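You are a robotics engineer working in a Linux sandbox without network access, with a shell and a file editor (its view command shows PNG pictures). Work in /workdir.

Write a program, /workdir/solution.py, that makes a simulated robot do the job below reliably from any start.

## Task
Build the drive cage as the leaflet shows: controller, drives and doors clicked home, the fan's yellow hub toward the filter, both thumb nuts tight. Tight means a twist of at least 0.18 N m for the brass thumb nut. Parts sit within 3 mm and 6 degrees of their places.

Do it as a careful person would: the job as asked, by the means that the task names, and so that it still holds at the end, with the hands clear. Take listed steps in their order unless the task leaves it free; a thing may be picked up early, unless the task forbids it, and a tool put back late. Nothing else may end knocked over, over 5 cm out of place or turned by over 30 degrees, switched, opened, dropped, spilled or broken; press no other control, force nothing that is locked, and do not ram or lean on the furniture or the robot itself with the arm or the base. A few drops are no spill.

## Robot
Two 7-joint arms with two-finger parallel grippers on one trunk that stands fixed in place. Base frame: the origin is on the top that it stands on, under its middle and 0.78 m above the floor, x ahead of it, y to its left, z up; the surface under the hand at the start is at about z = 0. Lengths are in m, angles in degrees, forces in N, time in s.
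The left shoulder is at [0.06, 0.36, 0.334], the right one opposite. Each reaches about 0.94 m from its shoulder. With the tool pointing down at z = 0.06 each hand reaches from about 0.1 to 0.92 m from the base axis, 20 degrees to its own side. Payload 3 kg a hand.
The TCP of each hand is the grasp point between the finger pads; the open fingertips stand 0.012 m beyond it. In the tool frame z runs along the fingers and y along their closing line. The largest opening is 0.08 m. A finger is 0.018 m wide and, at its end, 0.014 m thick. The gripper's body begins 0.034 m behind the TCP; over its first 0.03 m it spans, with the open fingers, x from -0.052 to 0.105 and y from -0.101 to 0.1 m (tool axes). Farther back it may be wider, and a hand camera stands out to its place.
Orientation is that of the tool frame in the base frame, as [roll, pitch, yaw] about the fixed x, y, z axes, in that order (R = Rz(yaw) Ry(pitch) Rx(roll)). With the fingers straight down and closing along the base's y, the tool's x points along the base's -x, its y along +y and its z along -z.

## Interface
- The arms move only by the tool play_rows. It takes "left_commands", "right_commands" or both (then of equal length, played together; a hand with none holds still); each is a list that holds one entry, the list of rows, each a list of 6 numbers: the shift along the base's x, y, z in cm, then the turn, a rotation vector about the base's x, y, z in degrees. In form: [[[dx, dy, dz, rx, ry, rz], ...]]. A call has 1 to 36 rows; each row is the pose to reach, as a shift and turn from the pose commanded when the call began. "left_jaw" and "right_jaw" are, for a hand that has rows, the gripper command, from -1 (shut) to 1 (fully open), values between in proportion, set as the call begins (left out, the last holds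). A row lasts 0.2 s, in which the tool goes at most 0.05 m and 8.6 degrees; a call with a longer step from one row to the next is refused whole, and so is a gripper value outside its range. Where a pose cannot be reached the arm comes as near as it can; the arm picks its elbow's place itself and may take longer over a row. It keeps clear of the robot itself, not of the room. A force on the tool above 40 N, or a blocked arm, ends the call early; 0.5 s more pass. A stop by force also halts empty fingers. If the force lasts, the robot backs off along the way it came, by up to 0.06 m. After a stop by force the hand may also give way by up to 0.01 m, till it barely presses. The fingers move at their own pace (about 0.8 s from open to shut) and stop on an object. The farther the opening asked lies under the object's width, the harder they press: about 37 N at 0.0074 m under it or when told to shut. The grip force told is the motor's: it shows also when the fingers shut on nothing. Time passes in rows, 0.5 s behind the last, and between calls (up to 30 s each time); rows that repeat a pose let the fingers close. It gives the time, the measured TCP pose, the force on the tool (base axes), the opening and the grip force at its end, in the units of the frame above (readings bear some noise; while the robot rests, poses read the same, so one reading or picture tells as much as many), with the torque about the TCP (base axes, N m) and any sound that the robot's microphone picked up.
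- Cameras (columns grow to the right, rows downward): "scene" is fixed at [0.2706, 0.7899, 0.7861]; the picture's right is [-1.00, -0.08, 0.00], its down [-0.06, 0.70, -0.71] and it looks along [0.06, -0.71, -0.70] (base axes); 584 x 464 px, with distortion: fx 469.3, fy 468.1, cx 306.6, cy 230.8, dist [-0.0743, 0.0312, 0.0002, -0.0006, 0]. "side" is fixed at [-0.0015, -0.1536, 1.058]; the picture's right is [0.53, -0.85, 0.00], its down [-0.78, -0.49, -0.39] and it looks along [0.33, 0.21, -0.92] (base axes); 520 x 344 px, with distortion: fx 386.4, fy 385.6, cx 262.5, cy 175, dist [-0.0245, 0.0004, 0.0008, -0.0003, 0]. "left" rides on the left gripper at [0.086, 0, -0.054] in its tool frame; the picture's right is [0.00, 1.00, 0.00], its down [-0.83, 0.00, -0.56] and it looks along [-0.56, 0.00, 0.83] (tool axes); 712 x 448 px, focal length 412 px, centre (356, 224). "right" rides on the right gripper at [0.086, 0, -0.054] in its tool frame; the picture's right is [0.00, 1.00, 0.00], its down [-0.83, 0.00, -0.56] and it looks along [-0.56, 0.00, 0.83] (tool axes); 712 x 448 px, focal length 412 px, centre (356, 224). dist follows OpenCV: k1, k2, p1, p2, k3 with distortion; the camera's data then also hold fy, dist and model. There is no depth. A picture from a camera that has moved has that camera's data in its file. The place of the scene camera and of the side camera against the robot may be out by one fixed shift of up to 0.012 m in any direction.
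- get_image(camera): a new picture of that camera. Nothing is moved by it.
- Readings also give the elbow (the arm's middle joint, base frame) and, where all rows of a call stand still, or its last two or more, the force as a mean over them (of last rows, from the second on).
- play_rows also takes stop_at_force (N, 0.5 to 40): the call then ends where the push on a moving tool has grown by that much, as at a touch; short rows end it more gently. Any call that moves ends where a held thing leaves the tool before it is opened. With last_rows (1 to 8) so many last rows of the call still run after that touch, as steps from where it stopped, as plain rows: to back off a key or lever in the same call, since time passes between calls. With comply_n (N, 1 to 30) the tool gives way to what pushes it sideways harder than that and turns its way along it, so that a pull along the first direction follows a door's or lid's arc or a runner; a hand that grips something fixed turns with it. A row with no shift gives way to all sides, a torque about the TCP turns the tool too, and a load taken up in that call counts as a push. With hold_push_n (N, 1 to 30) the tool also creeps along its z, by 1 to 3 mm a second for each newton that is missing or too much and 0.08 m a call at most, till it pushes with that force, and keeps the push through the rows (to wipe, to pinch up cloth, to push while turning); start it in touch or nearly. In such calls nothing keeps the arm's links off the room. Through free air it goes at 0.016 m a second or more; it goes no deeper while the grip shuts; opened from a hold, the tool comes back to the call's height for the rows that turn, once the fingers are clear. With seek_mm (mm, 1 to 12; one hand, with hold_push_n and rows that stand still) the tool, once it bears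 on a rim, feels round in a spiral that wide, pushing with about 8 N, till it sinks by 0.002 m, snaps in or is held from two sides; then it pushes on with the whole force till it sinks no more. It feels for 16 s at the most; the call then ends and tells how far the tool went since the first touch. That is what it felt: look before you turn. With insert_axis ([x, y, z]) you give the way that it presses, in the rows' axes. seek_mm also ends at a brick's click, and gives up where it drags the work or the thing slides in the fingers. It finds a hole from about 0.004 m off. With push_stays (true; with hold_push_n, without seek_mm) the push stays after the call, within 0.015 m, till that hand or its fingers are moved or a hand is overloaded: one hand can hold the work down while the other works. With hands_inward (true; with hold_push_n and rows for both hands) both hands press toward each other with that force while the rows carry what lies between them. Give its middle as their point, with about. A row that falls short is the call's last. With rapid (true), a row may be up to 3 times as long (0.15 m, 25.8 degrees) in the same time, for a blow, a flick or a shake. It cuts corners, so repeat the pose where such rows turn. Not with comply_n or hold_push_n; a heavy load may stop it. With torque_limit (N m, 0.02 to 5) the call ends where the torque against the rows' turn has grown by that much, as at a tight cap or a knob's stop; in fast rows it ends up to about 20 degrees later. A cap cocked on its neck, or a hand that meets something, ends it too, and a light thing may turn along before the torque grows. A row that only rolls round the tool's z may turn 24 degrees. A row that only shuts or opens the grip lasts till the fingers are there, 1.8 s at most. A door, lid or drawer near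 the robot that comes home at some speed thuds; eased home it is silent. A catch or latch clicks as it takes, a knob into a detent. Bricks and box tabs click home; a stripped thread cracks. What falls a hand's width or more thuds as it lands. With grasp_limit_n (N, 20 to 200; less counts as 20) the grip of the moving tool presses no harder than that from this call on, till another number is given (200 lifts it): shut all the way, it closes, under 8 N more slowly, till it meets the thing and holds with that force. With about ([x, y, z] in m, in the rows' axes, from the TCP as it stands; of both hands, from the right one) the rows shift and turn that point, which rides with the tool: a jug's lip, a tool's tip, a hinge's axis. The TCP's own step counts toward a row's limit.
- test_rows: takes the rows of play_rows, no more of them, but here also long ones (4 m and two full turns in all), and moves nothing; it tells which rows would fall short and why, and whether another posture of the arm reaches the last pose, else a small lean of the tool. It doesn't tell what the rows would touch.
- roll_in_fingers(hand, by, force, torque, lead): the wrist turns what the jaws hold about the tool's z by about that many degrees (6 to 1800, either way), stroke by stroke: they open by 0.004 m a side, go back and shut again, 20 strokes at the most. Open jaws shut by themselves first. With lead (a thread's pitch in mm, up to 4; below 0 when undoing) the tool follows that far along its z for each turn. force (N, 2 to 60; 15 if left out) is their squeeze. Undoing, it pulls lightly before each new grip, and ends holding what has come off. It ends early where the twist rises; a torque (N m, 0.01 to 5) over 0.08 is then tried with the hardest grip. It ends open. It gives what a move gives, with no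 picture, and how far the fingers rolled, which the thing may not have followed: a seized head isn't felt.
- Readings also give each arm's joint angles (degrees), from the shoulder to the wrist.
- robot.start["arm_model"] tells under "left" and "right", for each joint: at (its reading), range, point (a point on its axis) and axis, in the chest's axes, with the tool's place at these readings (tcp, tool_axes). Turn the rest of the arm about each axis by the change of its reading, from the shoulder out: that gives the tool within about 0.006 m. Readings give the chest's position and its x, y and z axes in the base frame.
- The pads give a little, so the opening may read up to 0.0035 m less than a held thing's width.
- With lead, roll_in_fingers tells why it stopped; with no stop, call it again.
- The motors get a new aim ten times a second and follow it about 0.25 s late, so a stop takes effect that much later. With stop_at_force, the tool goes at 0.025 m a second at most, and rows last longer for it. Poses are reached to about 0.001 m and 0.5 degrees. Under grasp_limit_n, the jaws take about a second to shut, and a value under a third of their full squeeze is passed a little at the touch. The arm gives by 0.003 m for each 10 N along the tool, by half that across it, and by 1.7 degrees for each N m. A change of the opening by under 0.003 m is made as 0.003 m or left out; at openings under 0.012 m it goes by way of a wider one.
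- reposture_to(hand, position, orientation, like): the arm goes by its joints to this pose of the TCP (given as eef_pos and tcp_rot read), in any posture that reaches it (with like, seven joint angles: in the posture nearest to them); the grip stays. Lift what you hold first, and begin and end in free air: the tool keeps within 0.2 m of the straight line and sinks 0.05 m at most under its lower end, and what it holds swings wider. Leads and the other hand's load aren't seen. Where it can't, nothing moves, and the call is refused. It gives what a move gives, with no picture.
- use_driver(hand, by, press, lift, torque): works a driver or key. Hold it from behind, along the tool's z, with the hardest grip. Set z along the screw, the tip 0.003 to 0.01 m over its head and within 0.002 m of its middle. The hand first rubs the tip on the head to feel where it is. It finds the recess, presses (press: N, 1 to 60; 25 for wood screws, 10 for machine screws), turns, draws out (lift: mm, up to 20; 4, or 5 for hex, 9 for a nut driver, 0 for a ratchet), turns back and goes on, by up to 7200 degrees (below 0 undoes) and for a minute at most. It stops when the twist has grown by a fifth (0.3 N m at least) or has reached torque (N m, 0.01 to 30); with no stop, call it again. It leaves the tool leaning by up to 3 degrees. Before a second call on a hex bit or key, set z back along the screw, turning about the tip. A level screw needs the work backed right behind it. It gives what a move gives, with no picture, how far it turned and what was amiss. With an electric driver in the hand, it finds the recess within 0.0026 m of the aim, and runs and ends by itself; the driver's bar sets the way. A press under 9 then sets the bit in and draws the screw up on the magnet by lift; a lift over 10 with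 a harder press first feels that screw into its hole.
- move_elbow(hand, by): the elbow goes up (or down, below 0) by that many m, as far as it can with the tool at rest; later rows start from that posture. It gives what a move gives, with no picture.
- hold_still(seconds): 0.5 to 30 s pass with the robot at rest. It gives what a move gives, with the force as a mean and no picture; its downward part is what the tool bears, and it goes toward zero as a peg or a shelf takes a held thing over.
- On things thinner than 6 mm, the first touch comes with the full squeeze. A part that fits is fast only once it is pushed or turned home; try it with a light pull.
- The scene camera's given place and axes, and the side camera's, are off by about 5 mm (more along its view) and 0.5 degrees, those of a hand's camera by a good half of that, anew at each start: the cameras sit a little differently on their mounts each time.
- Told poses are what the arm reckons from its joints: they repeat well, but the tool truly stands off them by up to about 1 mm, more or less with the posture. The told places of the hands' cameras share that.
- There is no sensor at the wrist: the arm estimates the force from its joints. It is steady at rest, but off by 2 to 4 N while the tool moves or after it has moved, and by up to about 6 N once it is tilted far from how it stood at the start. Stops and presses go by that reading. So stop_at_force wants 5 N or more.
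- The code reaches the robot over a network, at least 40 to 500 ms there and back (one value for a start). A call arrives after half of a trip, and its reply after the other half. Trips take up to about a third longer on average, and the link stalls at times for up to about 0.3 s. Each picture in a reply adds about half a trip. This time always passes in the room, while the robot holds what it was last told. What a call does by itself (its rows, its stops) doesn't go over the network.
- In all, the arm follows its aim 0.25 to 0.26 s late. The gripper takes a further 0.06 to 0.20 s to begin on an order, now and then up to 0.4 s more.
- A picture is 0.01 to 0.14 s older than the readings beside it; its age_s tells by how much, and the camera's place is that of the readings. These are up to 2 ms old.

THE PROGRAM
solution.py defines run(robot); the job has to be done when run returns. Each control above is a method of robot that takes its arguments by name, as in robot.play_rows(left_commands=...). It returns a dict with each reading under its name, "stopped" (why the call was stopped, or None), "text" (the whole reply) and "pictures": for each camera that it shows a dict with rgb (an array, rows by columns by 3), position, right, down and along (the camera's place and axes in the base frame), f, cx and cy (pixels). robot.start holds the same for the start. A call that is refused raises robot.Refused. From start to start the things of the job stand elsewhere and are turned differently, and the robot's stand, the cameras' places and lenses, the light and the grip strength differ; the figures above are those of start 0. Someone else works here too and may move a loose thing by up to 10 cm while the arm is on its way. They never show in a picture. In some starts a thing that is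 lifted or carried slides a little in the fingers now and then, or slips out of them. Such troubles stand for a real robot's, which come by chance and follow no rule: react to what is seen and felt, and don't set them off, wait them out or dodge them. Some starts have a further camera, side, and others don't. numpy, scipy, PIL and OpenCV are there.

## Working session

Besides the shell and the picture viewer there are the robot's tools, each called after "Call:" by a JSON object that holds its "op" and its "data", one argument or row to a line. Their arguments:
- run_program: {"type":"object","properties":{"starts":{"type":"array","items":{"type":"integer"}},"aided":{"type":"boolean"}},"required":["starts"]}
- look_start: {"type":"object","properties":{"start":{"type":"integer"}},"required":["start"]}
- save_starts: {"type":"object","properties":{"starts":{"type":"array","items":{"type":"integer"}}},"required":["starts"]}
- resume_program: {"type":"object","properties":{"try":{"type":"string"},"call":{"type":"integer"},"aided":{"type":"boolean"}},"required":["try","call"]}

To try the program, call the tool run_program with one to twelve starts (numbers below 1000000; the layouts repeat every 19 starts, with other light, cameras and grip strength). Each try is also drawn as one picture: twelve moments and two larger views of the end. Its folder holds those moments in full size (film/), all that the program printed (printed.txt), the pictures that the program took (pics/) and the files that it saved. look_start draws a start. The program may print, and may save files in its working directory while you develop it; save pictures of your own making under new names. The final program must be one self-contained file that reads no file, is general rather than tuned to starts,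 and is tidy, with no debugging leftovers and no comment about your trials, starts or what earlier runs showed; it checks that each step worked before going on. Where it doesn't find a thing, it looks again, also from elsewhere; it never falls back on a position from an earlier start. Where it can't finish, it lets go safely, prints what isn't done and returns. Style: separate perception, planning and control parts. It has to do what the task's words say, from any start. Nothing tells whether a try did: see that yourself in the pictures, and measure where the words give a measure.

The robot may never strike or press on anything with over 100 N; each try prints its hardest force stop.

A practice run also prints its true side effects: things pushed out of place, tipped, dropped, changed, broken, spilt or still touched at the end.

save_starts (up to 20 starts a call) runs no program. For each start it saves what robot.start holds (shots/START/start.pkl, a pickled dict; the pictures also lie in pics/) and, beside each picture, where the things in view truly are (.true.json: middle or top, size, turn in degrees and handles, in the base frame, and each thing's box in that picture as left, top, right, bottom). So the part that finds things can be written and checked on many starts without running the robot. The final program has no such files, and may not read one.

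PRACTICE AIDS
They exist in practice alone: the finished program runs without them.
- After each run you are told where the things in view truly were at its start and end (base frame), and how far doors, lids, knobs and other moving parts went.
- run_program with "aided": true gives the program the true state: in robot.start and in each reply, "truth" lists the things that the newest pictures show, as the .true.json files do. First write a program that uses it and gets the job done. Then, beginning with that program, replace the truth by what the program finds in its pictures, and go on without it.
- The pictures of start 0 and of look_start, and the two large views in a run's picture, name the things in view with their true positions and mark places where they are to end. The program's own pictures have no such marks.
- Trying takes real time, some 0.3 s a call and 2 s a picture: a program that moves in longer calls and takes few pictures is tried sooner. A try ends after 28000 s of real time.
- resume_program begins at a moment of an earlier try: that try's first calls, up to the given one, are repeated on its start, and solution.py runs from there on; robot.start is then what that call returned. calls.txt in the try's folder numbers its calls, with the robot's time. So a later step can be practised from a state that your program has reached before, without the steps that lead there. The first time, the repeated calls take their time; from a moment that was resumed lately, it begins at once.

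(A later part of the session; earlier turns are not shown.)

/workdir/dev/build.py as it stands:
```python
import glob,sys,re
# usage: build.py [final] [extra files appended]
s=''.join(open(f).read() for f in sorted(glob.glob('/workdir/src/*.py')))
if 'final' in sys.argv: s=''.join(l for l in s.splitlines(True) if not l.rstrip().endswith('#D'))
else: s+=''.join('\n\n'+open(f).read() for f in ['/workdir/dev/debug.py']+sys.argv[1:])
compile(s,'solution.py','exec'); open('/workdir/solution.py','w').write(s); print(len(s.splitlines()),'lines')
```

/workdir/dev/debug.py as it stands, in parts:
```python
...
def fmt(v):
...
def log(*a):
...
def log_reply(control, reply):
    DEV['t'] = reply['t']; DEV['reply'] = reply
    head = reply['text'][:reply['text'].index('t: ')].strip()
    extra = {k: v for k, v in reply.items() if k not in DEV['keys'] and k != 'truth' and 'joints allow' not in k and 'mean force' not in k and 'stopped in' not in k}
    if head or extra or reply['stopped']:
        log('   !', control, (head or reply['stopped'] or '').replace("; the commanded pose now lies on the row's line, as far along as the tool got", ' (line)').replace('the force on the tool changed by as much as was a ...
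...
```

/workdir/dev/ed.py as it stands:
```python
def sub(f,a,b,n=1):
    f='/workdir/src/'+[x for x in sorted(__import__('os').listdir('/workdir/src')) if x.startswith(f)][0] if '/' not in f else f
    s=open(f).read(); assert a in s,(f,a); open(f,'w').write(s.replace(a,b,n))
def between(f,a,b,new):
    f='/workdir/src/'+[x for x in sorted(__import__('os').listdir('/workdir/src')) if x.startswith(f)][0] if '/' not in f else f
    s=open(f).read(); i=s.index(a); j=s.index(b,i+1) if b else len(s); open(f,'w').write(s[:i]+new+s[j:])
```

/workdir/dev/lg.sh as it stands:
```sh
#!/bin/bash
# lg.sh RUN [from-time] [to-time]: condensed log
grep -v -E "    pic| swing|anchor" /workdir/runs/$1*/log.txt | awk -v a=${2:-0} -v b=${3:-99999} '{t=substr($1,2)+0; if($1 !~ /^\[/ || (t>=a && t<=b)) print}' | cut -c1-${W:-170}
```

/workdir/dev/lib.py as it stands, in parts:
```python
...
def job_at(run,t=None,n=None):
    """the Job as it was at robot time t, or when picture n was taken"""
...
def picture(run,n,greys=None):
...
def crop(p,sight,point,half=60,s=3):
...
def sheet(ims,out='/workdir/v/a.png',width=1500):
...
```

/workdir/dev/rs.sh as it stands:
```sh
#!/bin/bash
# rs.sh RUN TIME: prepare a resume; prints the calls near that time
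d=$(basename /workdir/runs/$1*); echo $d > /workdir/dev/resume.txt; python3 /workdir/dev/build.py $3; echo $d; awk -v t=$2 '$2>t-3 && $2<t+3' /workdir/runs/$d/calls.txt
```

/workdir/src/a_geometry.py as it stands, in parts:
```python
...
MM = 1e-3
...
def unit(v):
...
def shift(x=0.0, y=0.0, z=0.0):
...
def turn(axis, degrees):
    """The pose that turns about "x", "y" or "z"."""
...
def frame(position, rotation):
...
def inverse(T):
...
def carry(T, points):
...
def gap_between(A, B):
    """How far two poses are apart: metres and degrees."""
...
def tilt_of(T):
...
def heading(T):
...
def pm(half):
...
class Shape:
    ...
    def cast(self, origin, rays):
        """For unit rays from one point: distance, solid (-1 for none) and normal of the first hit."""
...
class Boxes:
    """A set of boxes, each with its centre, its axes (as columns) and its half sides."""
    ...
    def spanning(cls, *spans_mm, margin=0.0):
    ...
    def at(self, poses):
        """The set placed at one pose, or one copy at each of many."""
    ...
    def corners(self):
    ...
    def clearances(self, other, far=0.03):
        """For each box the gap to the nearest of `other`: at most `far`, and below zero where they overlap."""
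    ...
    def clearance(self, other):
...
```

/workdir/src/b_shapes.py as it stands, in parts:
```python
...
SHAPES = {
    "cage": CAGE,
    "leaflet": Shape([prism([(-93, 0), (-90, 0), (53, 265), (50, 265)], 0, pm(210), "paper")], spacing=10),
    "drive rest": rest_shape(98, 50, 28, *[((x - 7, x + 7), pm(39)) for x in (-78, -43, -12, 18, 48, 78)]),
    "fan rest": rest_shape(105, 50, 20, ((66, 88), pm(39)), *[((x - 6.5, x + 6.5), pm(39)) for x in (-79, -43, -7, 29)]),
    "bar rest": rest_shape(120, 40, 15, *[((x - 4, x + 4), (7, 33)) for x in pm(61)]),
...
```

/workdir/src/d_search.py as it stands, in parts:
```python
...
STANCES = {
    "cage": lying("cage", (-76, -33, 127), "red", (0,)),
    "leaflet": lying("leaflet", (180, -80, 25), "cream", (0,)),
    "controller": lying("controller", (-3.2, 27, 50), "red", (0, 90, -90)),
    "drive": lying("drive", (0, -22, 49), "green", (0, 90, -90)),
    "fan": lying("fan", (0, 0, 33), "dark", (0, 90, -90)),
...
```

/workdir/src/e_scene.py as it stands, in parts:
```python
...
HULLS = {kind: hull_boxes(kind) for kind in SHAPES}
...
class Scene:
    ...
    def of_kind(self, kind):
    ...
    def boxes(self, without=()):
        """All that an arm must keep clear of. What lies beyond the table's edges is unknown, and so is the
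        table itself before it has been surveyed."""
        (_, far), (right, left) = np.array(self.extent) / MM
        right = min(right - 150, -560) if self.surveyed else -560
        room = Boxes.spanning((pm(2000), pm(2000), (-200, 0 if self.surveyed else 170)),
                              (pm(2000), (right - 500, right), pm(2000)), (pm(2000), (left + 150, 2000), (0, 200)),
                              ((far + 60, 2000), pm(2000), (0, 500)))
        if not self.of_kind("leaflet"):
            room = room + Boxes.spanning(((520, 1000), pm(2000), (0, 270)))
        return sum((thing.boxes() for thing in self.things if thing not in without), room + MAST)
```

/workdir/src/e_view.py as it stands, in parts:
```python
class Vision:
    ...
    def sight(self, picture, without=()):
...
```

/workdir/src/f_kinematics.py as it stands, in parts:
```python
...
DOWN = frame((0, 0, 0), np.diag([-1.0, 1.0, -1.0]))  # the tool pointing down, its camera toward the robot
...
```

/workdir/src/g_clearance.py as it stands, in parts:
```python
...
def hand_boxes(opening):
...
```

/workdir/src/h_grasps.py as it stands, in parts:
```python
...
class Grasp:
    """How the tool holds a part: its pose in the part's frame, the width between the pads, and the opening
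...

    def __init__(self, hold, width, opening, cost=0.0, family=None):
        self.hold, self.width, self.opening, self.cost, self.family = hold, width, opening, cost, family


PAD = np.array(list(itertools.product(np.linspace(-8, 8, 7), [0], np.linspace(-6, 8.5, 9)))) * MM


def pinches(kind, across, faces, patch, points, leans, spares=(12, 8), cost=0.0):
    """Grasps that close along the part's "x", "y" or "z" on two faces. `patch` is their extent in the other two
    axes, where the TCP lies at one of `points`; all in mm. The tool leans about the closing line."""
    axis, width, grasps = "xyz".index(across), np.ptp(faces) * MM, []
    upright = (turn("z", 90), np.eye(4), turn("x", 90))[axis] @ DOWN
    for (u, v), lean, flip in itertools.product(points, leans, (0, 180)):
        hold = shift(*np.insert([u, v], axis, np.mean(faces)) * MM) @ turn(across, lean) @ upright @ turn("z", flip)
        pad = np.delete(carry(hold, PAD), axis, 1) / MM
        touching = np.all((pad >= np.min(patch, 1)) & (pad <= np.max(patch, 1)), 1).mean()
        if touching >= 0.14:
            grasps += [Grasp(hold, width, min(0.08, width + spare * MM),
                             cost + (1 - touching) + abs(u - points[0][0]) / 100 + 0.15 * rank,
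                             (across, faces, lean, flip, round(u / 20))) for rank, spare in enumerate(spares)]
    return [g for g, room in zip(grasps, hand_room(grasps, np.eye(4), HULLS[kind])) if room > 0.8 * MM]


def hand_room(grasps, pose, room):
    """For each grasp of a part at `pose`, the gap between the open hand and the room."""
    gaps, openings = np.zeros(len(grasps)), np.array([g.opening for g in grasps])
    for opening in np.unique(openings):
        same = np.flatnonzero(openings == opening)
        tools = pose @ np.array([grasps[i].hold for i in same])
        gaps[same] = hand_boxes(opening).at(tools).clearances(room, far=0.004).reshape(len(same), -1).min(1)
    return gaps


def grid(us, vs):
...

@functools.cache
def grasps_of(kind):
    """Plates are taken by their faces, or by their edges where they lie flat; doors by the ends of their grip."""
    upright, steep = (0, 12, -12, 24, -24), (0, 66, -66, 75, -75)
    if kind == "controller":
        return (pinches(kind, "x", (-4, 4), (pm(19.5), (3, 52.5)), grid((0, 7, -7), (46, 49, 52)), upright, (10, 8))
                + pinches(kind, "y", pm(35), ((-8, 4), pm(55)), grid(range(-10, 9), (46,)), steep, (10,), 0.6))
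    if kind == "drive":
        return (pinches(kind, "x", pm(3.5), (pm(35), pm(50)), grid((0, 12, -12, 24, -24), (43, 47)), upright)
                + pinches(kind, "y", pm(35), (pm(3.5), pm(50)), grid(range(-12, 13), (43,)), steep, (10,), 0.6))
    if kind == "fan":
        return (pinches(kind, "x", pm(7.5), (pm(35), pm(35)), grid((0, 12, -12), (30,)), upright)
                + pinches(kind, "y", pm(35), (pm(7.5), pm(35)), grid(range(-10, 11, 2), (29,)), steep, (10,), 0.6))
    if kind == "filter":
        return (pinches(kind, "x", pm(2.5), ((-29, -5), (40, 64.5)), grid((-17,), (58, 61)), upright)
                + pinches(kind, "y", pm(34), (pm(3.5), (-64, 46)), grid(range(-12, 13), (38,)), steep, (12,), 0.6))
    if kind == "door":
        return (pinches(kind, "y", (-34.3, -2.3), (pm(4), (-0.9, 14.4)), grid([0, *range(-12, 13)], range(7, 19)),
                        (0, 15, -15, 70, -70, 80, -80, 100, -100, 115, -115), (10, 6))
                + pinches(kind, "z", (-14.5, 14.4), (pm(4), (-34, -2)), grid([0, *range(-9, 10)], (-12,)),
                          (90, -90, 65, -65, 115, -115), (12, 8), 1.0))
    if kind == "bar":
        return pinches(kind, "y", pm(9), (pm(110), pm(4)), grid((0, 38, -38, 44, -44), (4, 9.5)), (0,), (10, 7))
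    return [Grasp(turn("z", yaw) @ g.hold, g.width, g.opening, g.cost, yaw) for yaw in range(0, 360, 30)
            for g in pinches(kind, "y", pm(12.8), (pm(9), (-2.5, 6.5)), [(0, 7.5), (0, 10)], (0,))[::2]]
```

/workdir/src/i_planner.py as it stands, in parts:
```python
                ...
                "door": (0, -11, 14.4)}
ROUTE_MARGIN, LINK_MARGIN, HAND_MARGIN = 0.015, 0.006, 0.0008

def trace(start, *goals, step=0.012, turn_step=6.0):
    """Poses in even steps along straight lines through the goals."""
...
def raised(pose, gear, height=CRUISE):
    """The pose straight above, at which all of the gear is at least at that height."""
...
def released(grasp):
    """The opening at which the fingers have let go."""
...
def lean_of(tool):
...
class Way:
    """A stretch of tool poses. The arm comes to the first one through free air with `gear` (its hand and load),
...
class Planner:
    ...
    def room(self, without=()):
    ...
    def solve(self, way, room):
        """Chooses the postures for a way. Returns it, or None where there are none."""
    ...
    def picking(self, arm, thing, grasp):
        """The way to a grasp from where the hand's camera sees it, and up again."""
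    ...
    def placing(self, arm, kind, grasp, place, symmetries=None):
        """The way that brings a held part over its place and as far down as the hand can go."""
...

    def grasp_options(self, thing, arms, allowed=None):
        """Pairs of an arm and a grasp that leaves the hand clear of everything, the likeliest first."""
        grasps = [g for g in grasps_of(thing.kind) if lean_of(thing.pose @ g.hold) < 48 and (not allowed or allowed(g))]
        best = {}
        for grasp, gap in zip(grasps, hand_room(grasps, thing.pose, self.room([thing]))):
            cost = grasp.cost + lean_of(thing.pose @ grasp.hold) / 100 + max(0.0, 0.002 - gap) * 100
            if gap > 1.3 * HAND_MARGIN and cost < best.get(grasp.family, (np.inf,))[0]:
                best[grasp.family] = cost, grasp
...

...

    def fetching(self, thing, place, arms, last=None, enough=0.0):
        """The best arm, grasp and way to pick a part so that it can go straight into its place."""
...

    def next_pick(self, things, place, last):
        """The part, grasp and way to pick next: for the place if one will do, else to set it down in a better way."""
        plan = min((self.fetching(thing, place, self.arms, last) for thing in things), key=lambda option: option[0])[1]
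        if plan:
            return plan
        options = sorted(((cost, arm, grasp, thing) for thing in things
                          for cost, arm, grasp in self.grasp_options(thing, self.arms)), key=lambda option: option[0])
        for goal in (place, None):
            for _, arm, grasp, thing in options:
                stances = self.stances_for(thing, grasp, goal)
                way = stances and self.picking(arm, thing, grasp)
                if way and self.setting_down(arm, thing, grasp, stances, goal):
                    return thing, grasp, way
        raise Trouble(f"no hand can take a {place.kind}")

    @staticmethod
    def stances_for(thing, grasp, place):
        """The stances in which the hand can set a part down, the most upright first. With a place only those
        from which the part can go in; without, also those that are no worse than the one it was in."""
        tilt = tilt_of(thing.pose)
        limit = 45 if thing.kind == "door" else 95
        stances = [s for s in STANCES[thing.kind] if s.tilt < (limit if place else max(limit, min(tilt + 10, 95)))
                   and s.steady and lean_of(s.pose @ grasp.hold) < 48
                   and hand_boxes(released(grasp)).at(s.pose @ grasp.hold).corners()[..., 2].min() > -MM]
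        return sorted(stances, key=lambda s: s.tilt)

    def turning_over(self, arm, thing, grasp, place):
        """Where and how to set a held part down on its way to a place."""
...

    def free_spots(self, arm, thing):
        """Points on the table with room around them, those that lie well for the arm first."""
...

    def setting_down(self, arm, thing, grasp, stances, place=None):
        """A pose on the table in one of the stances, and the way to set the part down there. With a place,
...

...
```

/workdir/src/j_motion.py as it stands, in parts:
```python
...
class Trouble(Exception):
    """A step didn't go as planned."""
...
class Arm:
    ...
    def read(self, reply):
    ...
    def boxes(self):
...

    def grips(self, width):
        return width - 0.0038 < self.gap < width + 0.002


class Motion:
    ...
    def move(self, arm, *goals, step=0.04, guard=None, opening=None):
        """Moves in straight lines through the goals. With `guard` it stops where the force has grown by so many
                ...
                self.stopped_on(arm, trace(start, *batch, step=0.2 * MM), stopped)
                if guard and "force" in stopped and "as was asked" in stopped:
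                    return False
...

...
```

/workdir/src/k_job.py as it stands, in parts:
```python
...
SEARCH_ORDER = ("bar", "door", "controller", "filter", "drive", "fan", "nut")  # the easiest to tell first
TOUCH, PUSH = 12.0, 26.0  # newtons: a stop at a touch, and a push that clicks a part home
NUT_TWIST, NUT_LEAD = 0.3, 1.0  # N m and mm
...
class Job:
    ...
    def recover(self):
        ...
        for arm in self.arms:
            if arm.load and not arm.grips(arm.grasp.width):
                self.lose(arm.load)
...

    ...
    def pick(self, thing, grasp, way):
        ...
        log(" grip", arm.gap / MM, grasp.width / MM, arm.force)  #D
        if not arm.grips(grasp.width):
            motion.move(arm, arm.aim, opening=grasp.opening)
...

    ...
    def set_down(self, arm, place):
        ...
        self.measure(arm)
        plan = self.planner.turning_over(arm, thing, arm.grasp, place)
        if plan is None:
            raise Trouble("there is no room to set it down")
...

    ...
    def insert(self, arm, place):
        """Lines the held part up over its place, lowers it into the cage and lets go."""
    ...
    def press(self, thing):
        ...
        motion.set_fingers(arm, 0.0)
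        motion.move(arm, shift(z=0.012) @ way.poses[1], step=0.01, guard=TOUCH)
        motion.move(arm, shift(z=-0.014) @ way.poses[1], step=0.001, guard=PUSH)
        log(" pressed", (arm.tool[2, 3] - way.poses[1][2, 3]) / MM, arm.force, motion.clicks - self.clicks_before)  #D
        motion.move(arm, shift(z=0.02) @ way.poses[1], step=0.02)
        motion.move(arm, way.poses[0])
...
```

```bash
cd /workdir && sed -i "s/and 'stopped in' not in k}/and 'stopped in' not in k and 'stops so far' not in k}/" dev/debug.py && W=200 dev/lg.sh 020 760 | grep -v -E "stops so far|truth.*err \[[- ]*0\.[0-9]* *[- ]*0\.[0-9]* *[- ]*0\.[0-9]* *\]|grip 31|held 0.[89]|observer" | head -50; cat > /tmp/t.py <<'EOF'
exec(open('/workdir/dev/lib.py').read())
j=job_at('020',880); P=j.planner; L,R=j.arms; place=j.places[10]
d=[t for t in j.scene.of_kind('door') if t.place is None][0]; print(fmt(d.pose),tilt_of(d.pose))
for c,arm,g in P.grasp_options(d,j.arms):
    w=P.picking(arm,d,g); st=P.stances_for(d,g,place)
    print('%.2f'%c,arm.hand,fmt(g.hold),g.opening,'lean %.0f'%lean_of(d.pose@g.hold),w and '%.2f'%w.cost,[round(s.tilt) for s in st],[round(s.tilt) for s in P.stances_for(d,g,None)])
ps=[picture('020',n) for n in (48,49,50)]
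sheet([crop(p,j.vision.sight(p),d.pose[:3,3],70,3) for p in ps])
EOF
OMP_NUM_THREADS=1 python3 /tmp/t.py
```

```text
[761 179]       truth door err [-1.1  1.4  0.3] yaw -91.0 tilt 1
[766 182]  held 0.79 114 <0.2 0.2 -0.2|0.1 0.2 0.3>
[766 182]       truth door err [-0.4  1.3  0. ] yaw -89.0 tilt 2
[766 182]  miss 0.55 <0.2 -0.3 0.1|0.0 0.2 0.3>
[769 182]  lowered 2.28 0.00 [0.8 1.3 1.6]
[783 185]  pressed -0.07 [0.3 1.7 0.6] 1
[785 187]  check 0.92 230 <-0.1 0.3 -0.2|-0.2 0.1 -0.0>
[785 187] === fill door 22.00
[785 188] pick door left <512.5 171.2 10.7|175.9 -88.7 -60.1> hold <5.0 -12.0 0.0|-90.0 -0.0 90.0> 0.04
[792 189] track door 0.79 103 <0.3 0.7 0.9|-0.3 1.1 0.3>
[798 191] track door 0.72 232 <-0.0 -0.0 0.1|0.1 -0.2 0.0>
[804 192]  grip 28.10 28.90 [0.5 0.5 1.3]
[807 194]  held 0.73 71 <1.3 0.7 -0.0|0.5 0.3 -0.1>
[807 194] set down <480.0 250.0 11.0|120.0 -90.0 0.0>
[819 198] pick door left <480.0 250.0 11.0|120.0 -90.0 0.0> hold <5.0 -18.0 12.0|180.0 -80.0 180.0> 0.04
[828 200] track door 0.89 161 <-0.0 -0.9 0.4|-1.3 -0.1 0.2>
[835 202] track door 0.87 312 <0.0 0.3 0.0|-0.0 -0.1 0.1>
[844 205] set down <480.0 250.0 13.9|0.0 -35.0 90.0>
[854 208] === fill door 22.00
[862 211] track door 0.87 271 <1.6 0.2 -0.5|0.0 0.1 0.1>
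[865 212] === fill door 22.00
[868 213] === fill door 22.00
[871 214] === fill door 22.00
[874 215] === fill door 22.00
[877 216] === fill door 22.00
[879 217] === fill door 22.00
<479.8 217.6 9.7|178.8 -64.8 -112.3> 115.24346886688853
```

View /workdir/v/a.png

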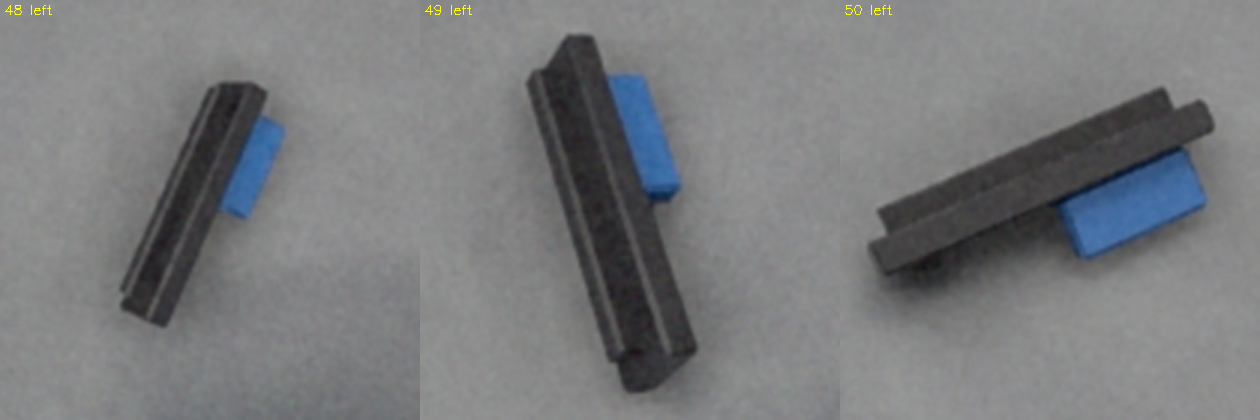

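```bash
cd /workdir && cat > /tmp/t.py <<'EOF'
exec(open('/workdir/dev/lib.py').read())
table=Boxes.spanning((pm(999),pm(999),(-100,0)))
st=[s for s in STANCES['door'] if abs(s.tilt-115)<1][0]; print(fmt(st.pose))
for name,faces,patch,vs in (('grip',(-34.3,-2.3),(pm(4),(-.9,14.4)),np.arange(7,23,.5)),('tongue',pm(34.7),(pm(3.5),(-14.5,-8.7)),np.arange(-24,-15,.5))):
  for lean in (-80,-90,-100,-108,-115,-125,-135,-150):
    gs=pinches('door','y',faces,patch,grid(np.arange(-14,14,.5),vs),(lean,),(10,))[::2]
    gaps=hand_room(gs,st.pose,table) if gs else []
    ok=[(g.cost-abs(g.hold[0,3]*1e3+14)/100,g) for g,x in zip(gs,gaps) if x>.5*MM]
    if ok:
        c,g=min(ok,key=lambda o:o[0]); print(name,lean,'touch %.2f'%(1-c),fmt(g.hold),fmt(st.pose@g.hold))
EOF
OMP_NUM_THREADS=1 python3 /tmp/t.py
```

```text
<0.0 0.0 9.7|180.0 65.0 180.0>
grip -100 touch 0.17 <-10.0 -18.3 9.5|0.0 80.0 0.0> <12.8 -18.3 14.8|180.0 -15.0 180.0>
grip -108 touch 0.16 <-10.0 -18.3 10.0|0.0 72.0 0.0> <13.3 -18.3 14.5|180.0 -7.0 180.0>
grip -115 touch 0.17 <-9.0 -18.3 12.0|0.0 65.0 0.0> <14.7 -18.3 12.8|180.0 0.0 180.0>
```

```bash
cd /workdir && python3 - <<'EOF'
import sys; sys.path.insert(0,'dev')
from ed import *
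sub('h_','np.linspace(-6, 8.5, 9)','np.linspace(-6, 10.5, 12)')
sub('e_scene','(-200, 0 if self.surveyed else 170)','(-200, -0.6 if self.surveyed else 170)')
sub('j_','''                if guard and "force" in stopped and "as was asked" in stopped:''','''                if guard and "the force on the tool" in stopped:''')
between('k_','        motion.move(arm, shift(z=-0.014) @ way.poses[1]','        motion.move(arm, shift(z=0.02) @ way.poses[1]','''        for push in PUSHES:
            if motion.clicks == self.clicks_before:
                motion.move(arm, shift(z=-0.016) @ way.poses[1], step=0.001, guard=push)
                log(" pressed", push, (arm.tool[2, 3] - way.poses[1][2, 3]) / MM, arm.force, motion.clicks - self.clicks_before)  #D
                motion.move(arm, shift(z=0.004) @ way.poses[1])
''')
sub('k_','''TOUCH, PUSH = 12.0, 26.0  # newtons: a stop at a touch, and a push that clicks a part home''','''TOUCH, PUSHES = 12.0, (20.0, 27.0, 33.0)  # newtons: a stop at a touch, and pushes that click a part home''')
sub('k_','motion.move(arm, shift(z=0.012) @ way.poses[1], step=0.01, guard=TOUCH)','motion.move(arm, shift(z=0.006) @ way.poses[1], step=0.01, guard=TOUCH)')
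EOF
cat > /tmp/t.py <<'EOF'
exec(open('/workdir/dev/lib.py').read())
j=job_at('020',880); P=j.planner; L,R=j.arms; place=j.places[10]
d=[t for t in j.scene.of_kind('door') if t.place is None][0]
for k in range(3):
    t=time.time(); thing,g,w=P.next_pick([d],place,None); print(w.arm.hand,fmt(g.hold),g.cost,time.time()-t)
    if P.placing(w.arm,'door',g,place): break
    t=time.time(); pose,way=P.turning_over(w.arm,d,g,place); print(fmt(pose),time.time()-t); d.pose=pose
EOF
OMP_NUM_THREADS=1 python3 /tmp/t.py; dev/rs.sh 020 864
```

```text
2229 lines
020_start0
489 861.9 s reposture_to
490 862.0 s get_image
491 863.8 s play_rows
492 865.0 s play_rows
493 866.6 s play_rowsTraceback (most recent call last):
  File "/tmp/t.py", line 5, in <module>
    t=time.time(); thing,g,w=P.next_pick([d],place,None); print(w.arm.hand,fmt(g.hold),g.cost,time.time()-t)
                             ~~~~~~~~~~~^^^^^^^^^^^^^^^^
  File "/workdir/src/i_planner.py", line 287, in next_pick
    raise Trouble(f"no hand can take a {place.kind}")
Trouble: no hand can take a door
```

```bash
cd /workdir && cat > /tmp/t.py <<'EOF'
exec(open('/workdir/dev/lib.py').read())
j=job_at('020',880); P=j.planner; L,R=j.arms; place=j.places[10]
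d=[t for t in j.scene.of_kind('door') if t.place is None][0]
for c,arm,g in P.grasp_options(d,j.arms):
    w=P.picking(arm,d,g); st=P.stances_for(d,g,place)
    print('%.2f'%c,arm.hand,fmt(g.hold),g.opening,'lean %.0f'%lean_of(d.pose@g.hold),w and '%.2f'%w.cost,[round(s.tilt) for s in st],[round(s.tilt) for s in P.stances_for(d,g,None)])
gs=[g for g in grasps_of('door') if lean_of(d.pose@g.hold)<48]
gaps=hand_room(gs,d.pose,P.room([d]))
best={}
for g,x in zip(gs,gaps):
    if x>best.get(g.family[:4],(-9,))[0]: best[g.family[:4]]=(x,g)
for k,(x,g) in best.items():
    T=d.pose@g.hold; H=hand_boxes(g.opening).at(T)
    print(k,'%.1f'%(x*1e3),fmt(T),{t.kind:np.round(H.clearances(t.boxes())*1e3).astype(int).tolist()[:7] for t in j.scene.things if t is not d and H.clearance(t.boxes())<.003})
EOF
OMP_NUM_THREADS=1 python3 /tmp/t.py
```

```text
('y', (-34.3, -2.3), 80, 0) -21.8 <490.8 197.7 10.8|179.4 35.2 -113.8> {'cage': [-9, -21, -22, 30, 25, 30, 14], 'door': [30, 30, -13, 30, 30, 30, 30], 'drive': [23, -7, -6, 30, 30, 30, 30]}
('y', (-34.3, -2.3), 80, 180) -18.8 <493.8 204.9 -1.0|-179.4 -35.2 66.2> {'cage': [-6, -18, -19, 30, 30, 30, 18], 'door': [30, 30, -5, 30, 30, 30, 30], 'drive': [30, 1, -6, 30, 30, 30, 30]}
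('y', (-34.3, -2.3), 70, 0) -39.3 <490.0 195.7 13.1|179.3 45.2 -113.9> {'cage': [-12, -26, -30, 30, 23, 30, 7], 'door': [30, 26, -13, 30, 30, 30, 30], 'drive': [30, 25, -11, 30, 30, 30, 22]}
('y', (-34.3, -2.3), 70, 180) -26.5 <493.1 203.3 -1.9|-179.3 -45.2 66.1> {'cage': [-9, -22, -26, 30, 30, 30, 10], 'door': [30, 30, -5, 30, 30, 30, 30], 'drive': [30, 30, -3, 30, 30, 30, 22]}
('y', (-34.3, -2.3), 100, 0) -8.9 <491.5 199.3 7.2|179.5 15.2 -113.5> {'cage': [-2, -9, -1, 30, 30, 30, 30], 'door': [30, 23, -2, 30, 30, 30, 30], 'drive': [19, 0, 5, 30, 30, 30, 30]}
('y', (-34.3, -2.3), 100, 180) -8.9 <491.5 199.3 7.2|-179.5 -15.2 66.5> {'cage': [-2, -9, -1, 30, 30, 30, 30], 'door': [30, 23, -2, 30, 30, 30, 30], 'drive': [19, 0, 5, 30, 30, 30, 30]}
('y', (-34.3, -2.3), 115, 0) 0.2 <490.5 197.0 14.8|179.5 0.2 -113.4> {'cage': [4, 0, 11, 30, 30, 30, 30]}
('y', (-34.3, -2.3), 115, 180) 0.2 <490.5 197.0 14.8|-179.5 -0.2 66.6> {'cage': [4, 0, 11, 30, 30, 30, 30]}
('z', (-14.5, 14.4), 90, 0) -6.6 <489.4 209.3 17.8|-154.8 0.5 -23.4> {}
('z', (-14.5, 14.4), 90, 180) -16.6 <491.1 213.6 7.8|154.8 -0.5 156.6> {'cage': [28, 20, 21, 30, -17, 19, 24], 'controller': [30, 30, 30, 30, -3, 26, 30]}
('z', (-14.5, 14.4), 65, 0) -11.3 <489.4 209.3 17.8|-152.4 23.0 -12.1> {'leaflet': [30, 30, 30, 30, -7, 30, 30]}
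('z', (-14.5, 14.4), 65, 180) -11.3 <489.4 209.3 17.8|152.4 -23.0 167.9> {}
('z', (-14.5, 14.4), 115, 0) -31.0 <491.6 214.8 5.1|-152.6 -22.0 -34.6> {'cage': [7, -8, -31, 13, 30, 30, -30], 'door': [30, 30, 9, 30, 30, 30, 1], 'controller': [30, 30, 9, 18, 30, 30, -8], 'drive': [29, 9, -5, 30, 30, 30, 30]}
('z', (-14.5, 14.4), 115, 180) -31.0 <491.6 214.8 5.1|152.6 22.0 145.4> {'cage': [7, -8, -31, 30, -18, -5, -30], 'door': [30, 30, 9, 30, 30, 30, 1], 'controller': [30, 30, 9, 30, 15, 15, -8], 'drive': [29, 9, -5, 30, 30, 30, 30]}
```

```bash
cd /workdir && python3 - <<'EOF'
import sys; sys.path.insert(0,'dev')
from ed import *
between('h_','def pinches(','        pad = np.delete','''def pinches(kind, across, faces, patch, points, leans, spares=(12, 8), cost=0.0):
    """Grasps that close along the part's "x" or "y" on two faces. `patch` is their extent in the other two
    axes, where the TCP lies at one of `points`; all in mm. The tool leans about the closing line."""
    axis, width, grasps = "xy".index(across), np.ptp(faces) * MM, []
    upright = turn("z", 90 - 90 * axis) @ DOWN
    for (u, v), lean, flip in itertools.product(points, leans, (0, 180)):
        hold = shift(*np.insert([u, v], axis, np.mean(faces)) * MM) @ turn(across, lean) @ upright @ turn("z", flip)
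''')
between('h_','        return (pinches(kind, "y", (-34.3','    if kind == "bar"','''        return pinches(kind, "y", (-34.3, -2.3), (pm(4), (-0.9, 14.4)), grid([0, *range(-12, 13)], range(7, 19)),
                       (0, 15, -15, 70, -70, 80, -80, 100, -100, 115, -115), (10, 6))
''')
open('src/h_grasps.py','a').write('''

@functools.cache
def skin_of(kind):
    """Points all over a part's surface."""
    shape, random, points = SHAPES[kind], np.random.default_rng(0), [SHAPES[kind].points]
    for eye in itertools.product((-1, 1), repeat=3):
        aims = random.uniform(shape.corners.min(0), shape.corners.max(0), (1500, 3))
        depth = shape.cast(np.array(eye, float), unit(aims - eye))[0]
        points.append((eye + unit(aims - eye) * depth[:, None])[np.isfinite(depth)])
    return np.vstack(points)


def rough_grasps(thing):
    """Grasps from above on whatever edges a part offers as it lies: good enough to move it to a better spot."""
    skin, middle = carry(thing.pose, skin_of(thing.kind)), carry(thing.pose, thing.shape.centre)
    long = thing.pose[:2, np.argmax(np.ptp(thing.shape.corners, axis=0) * np.linalg.norm(thing.pose[:2, :3], axis=0))]
    turns = range(0, 360, 30 if thing.kind == "nut" else 90)
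    lowest, highest, grasps = skin[:, 2].min(), skin[:, 2].max(), []
    for yaw, lean, along, depth in itertools.product(turns, (0, 20, -20, 38, -38), (0, 0.4, -0.4, 0.7, -0.7), (8, 4, 0, -4, -8)):
        tool = shift(*middle[:2], highest - depth * MM) @ turn("z", yaw + np.degrees(np.arctan2(long[1], long[0])))
        tool = tool @ shift(x=along * thing.shape.radius) @ turn("y", lean) @ DOWN
        local = carry(inverse(tool), skin)
        between = local[np.all((local[:, ::2] >= PAD.min(0)[::2]) & (local[:, ::2] <= PAD.max(0)[::2]), 1)]
        if len(between) < 15 or not 3 * MM < np.ptp(between[:, 1]) < 0.072:
            continue
        low, high = between[:, 1].min(), between[:, 1].max()
        first, second = (between[np.abs(between[:, 1] - face) < 0.6 * MM][:, ::2] for face in (low, high))
        askew = np.linalg.norm(first[:, None] - second, axis=2).min() / (high - low)
        if askew < 0.45:
            cost = 2 + askew + abs(along) / 2 + (tool[2, 3] - lowest) * 10 + np.abs(np.r_[first, second][:, 0].mean()) * 50
            grasps += [Grasp(inverse(thing.pose) @ tool @ shift(y=(low + high) / 2), high - low,
                             min(0.08, high - low + spare * MM), cost + 0.2 * rank, ("rough", yaw, lean), slack=0.004)
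                       for rank, spare in enumerate((14, 9))]
    return [g for g, room in zip(grasps, hand_room(grasps, np.eye(4), HULLS[thing.kind])) if room > -MM]
''')
sub('h_','''    def __init__(self, hold, width, opening, cost=0.0, family=None):
        self.hold, self.width, self.opening, self.cost, self.family = hold, width, opening, cost, family
''','''    def __init__(self, hold, width, opening, cost=0.0, family=None, slack=0.0):
        self.hold, self.width, self.opening, self.cost, self.family = hold, width, opening, cost, family
        self.slack = slack  # how much the width may change as the part settles between the pads
''')
sub('h_','''    gaps, openings = np.zeros(len(grasps)), np.array([g.opening for g in grasps])''','''    gaps, openings = np.zeros(len(grasps)), np.round([g.opening for g in grasps], 4)''')
sub('j_','''    def grips(self, width):
        return width - 0.0038 < self.gap < width + 0.002
''','''    def grips(self, grasp):
        return max(0.0015, grasp.width - grasp.slack - 0.0038) < self.gap < grasp.width + grasp.slack + 0.002
''')
s=open('src/k_job.py').read().replace('grips(arm.grasp.width)','grips(arm.grasp)').replace('grips(grasp.width)','grips(grasp)'); open('src/k_job.py','w').write(s)
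between('i_','    def grasp_options(self','    def fetching','''    def grasp_options(self, thing, arms, grasps=None):
        """Triples of a cost, an arm and a grasp that leaves the hand clear of everything, the likeliest first."""
        grasps = [g for g in (grasps_of(thing.kind) if grasps is None else grasps) if lean_of(thing.pose @ g.hold) < 48]
        best = {}
        for grasp, gap in zip(grasps, hand_room(grasps, thing.pose, self.room([thing]))):
            cost = grasp.cost + lean_of(thing.pose @ grasp.hold) / 100 + max(0.0, 0.002 - gap) * 100
            if gap > 1.3 * HAND_MARGIN and cost < best.get(grasp.family, (np.inf,))[0]:
                best[grasp.family] = cost, grasp
        options = [(cost + max(0.0, -thing.pose[1, 3] * arm.side) * 3 + thing.tries.count((arm, grasp.family)), arm, grasp)
                   for cost, grasp in best.values() for arm in arms]
        return sorted(options, key=lambda option: option[0])

    def grasp_again(self, arm, thing, grasp, planned):
        """The grasp of the same family for a part that was seen anew; None if the part is far from where it was
        planned for, or if none fits."""
        if thing.kind == "nut":
            thing.pose = thing.pose @ turn("z", heading(inverse(thing.pose) @ planned))
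        distance, angle = gap_between(planned, thing.pose)
        if distance > 0.015 or angle > 12:
            return None
        family = [g for g in (rough_grasps(thing) if grasp.slack else grasps_of(thing.kind)) if g.family == grasp.family]
        return next((option[2] for option in self.grasp_options(thing, [arm], family)), None)

''')
between('i_','    def next_pick(self','    def free_spots','''    def next_pick(self, things, place, last):
        """The part, grasp and way to pick next: for the place if one will do, else to set it down in a better way."""
        plan = min((self.fetching(thing, place, self.arms, last) for thing in things), key=lambda option: option[0])[1]
        if plan:
            return plan
        for aim in AIMS:
            options = [(*option, thing) for thing in things
                       for option in self.grasp_options(thing, self.arms, rough_grasps(thing) if aim == "elsewhere" else None)]
            for _, arm, grasp, thing in sorted(options, key=lambda option: option[0]):
                way = self.stances_for(thing, grasp, aim) and self.picking(arm, thing, grasp)
                if way and self.setting_down(arm, thing, grasp, place, aim):
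                    return thing, grasp, way
        raise Trouble(f"no hand can take a {place.kind}")

    @staticmethod
    def stances_for(thing, grasp, aim):
        """The poses at the table's origin in which a grasp can set a part down for an aim, the most upright first."""
        tilt, lying = tilt_of(thing.pose), frame((0, 0, 0), thing.pose[:3, :3])
        limit = {"ready": 45 if thing.kind == "door" else 95, "upright": tilt - 10, "elsewhere": tilt + 10}[aim]
        poses = [s.pose for s in sorted(STANCES[thing.kind], key=lambda s: s.tilt) if s.steady and s.tilt < limit]
        if aim == "elsewhere":
            poses.append(shift(z=-carry(lying, thing.shape.corners)[:, 2].min()) @ lying)
        return [pose for pose in poses if lean_of(pose @ grasp.hold) < 48
                and hand_boxes(released(grasp)).at(pose @ grasp.hold).corners()[..., 2].min() > -2 * MM]

''')
between('i_','    def setting_down(self',None,'''    def setting_down(self, arm, thing, grasp, place, aim):
        """A pose on the table that serves an aim, and the way to set the part down in it; None if there is none."""
        room, hand = self.room([thing]), hand_boxes(released(grasp))
        gear, now = hand + HULLS[thing.kind].at(inverse(grasp.hold)), thing.pose @ grasp.hold
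        for stance, spot in grid(self.stances_for(thing, grasp, aim), self.free_spots(arm, thing)[:10]):
            poses = [shift(*spot) @ turn("z", yaw) @ stance for yaw in range(0, 360, 30)]
            best = None
            for pose in sorted(poses, key=lambda p: gap_between(p @ grasp.hold, now)[1]):
                tool = shift(z=max(0.8 * MM, MM - hand.at(pose @ grasp.hold).corners()[..., 2].min())) @ pose @ grasp.hold
                entry, away = raised(tool, gear, 0.1), tool @ shift(z=-0.11)
                checks = [(hand.at(trace(entry, tool, away)), room)]
                way = self.solve(Way(arm, [entry, tool, away], gear, checks), room)
                if way and way.cost < 1.5 and (best is None or way.cost < best[1].cost - 0.3):
                    if self.could_take(thing, pose, place, aim):
                        best = pose, way
            if best:
                return best
        return None

    def could_take(self, thing, pose, place, aim):
        """Whether a part could be taken on from a pose: into its place, or else into a more upright stance."""
        now, thing.pose = thing.pose, pose
        try:
            return self.fetching(thing, place, self.arms, enough=np.inf)[1] is not None or aim != "ready" and any(
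                self.stances_for(thing, grasp, "upright") and self.picking(arm, thing, grasp)
                for _, arm, grasp in self.grasp_options(thing, self.arms))
        finally:
            thing.pose = now
''')
sub('i_','''ROUTE_MARGIN, LINK_MARGIN''','''AIMS = ("ready", "upright", "elsewhere")  # why a part is set down: to go in next, to turn it, or only to free it
ROUTE_MARGIN, LINK_MARGIN''')
sub('k_','''        plan = self.planner.turning_over(arm, thing, arm.grasp, place)
''','''        plan = next(filter(None, (self.planner.setting_down(arm, thing, arm.grasp, place, aim) for aim in AIMS)), None)
''')
EOF
cat > /tmp/t.py <<'EOF'
exec(open('/workdir/dev/lib.py').read())
j=job_at('020',880); P=j.planner; L,R=j.arms; place=j.places[10]
d=[t for t in j.scene.of_kind('door') if t.place is None][0]
for k in range(5):
    t=time.time(); thing,g,w=P.next_pick([d],place,None); print(w.arm.hand,fmt(g.hold),g.family,g.width,g.cost,time.time()-t)
    if P.placing(w.arm,'door',g,place): break
    t=time.time(); pose,way=next(filter(None, (P.setting_down(w.arm, d, g, place, aim) for aim in AIMS)), None); print(fmt(pose),tilt_of(pose),time.time()-t); d.pose=pose
EOF
OMP_NUM_THREADS=1 python3 /tmp/t.py; dev/rs.sh 020 864
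```

```text
left <14.5 0.2 -11.6|-64.8 -0.2 90.5> ('rough', 180, 0) 0.016358308638309615 2.328059693903853 2.735477924346924
<480.0 250.0 11.0|90.0 -90.0 0.0> 90.0 0.9389064311981201
left <4.0 -18.0 12.0|180.0 -80.0 180.0> ('y', (-34.3, -2.3), 80, 0, 0) 0.031999999999999994 0.7066666666666668 0.6915132999420166
<480.0 250.0 13.9|0.0 -35.0 90.0> 35.0 0.2924201488494873
left <-4.0 -18.0 13.0|180.0 0.0 0.0> ('y', (-34.3, -2.3), 0, 180, 0) 0.031999999999999994 0.6590476190476191 0.5159058570861816
2255 lines
020_start0
489 861.9 s reposture_to
490 862.0 s get_image
491 863.8 s play_rows
492 865.0 s play_rows
493 866.6 s play_rows
```

```bash
cd /workdir && ls && ls src dev runs | head -80 && wc -l src/*.py && cat dev/resume.txt
```

```text
dev
pics
runs
shots
solution.py
src
start0
v
dev:
ba.py
base.py
build.py
cal0.pkl
debug.py
ed.py
exp.py
lg.sh
lib.py
mont.py
mount0.pkl
resume.txt
rs.sh
tools.py
truth.py

runs:
002_start0
003_start0
004_start0
005_start0
006_start0
007_start0
008_start0
009_start0
010_start0
011_start0
012_start0
013_start0
013_start1
013_start2
013_start3
013_start4
013_start5
013_start6
014_start0
015_start0
016_start0
017_start0
018_start0
019_start0
020_start0

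src:
a_geometry.py
b_shapes.py
c_edges.py
d_search.py
e_scene.py
e_view.py
f_kinematics.py
g_clearance.py
h_grasps.py
i_planner.py
j_motion.py
k_job.py
   225 src/a_geometry.py
   105 src/b_shapes.py
   226 src/c_edges.py
   199 src/d_search.py
   139 src/e_scene.py
   139 src/e_view.py
   107 src/f_kinematics.py
    54 src/g_clearance.py
   104 src/h_grasps.py
   344 src/i_planner.py
   202 src/j_motion.py
   334 src/k_job.py
  2178 total
020_start0
```

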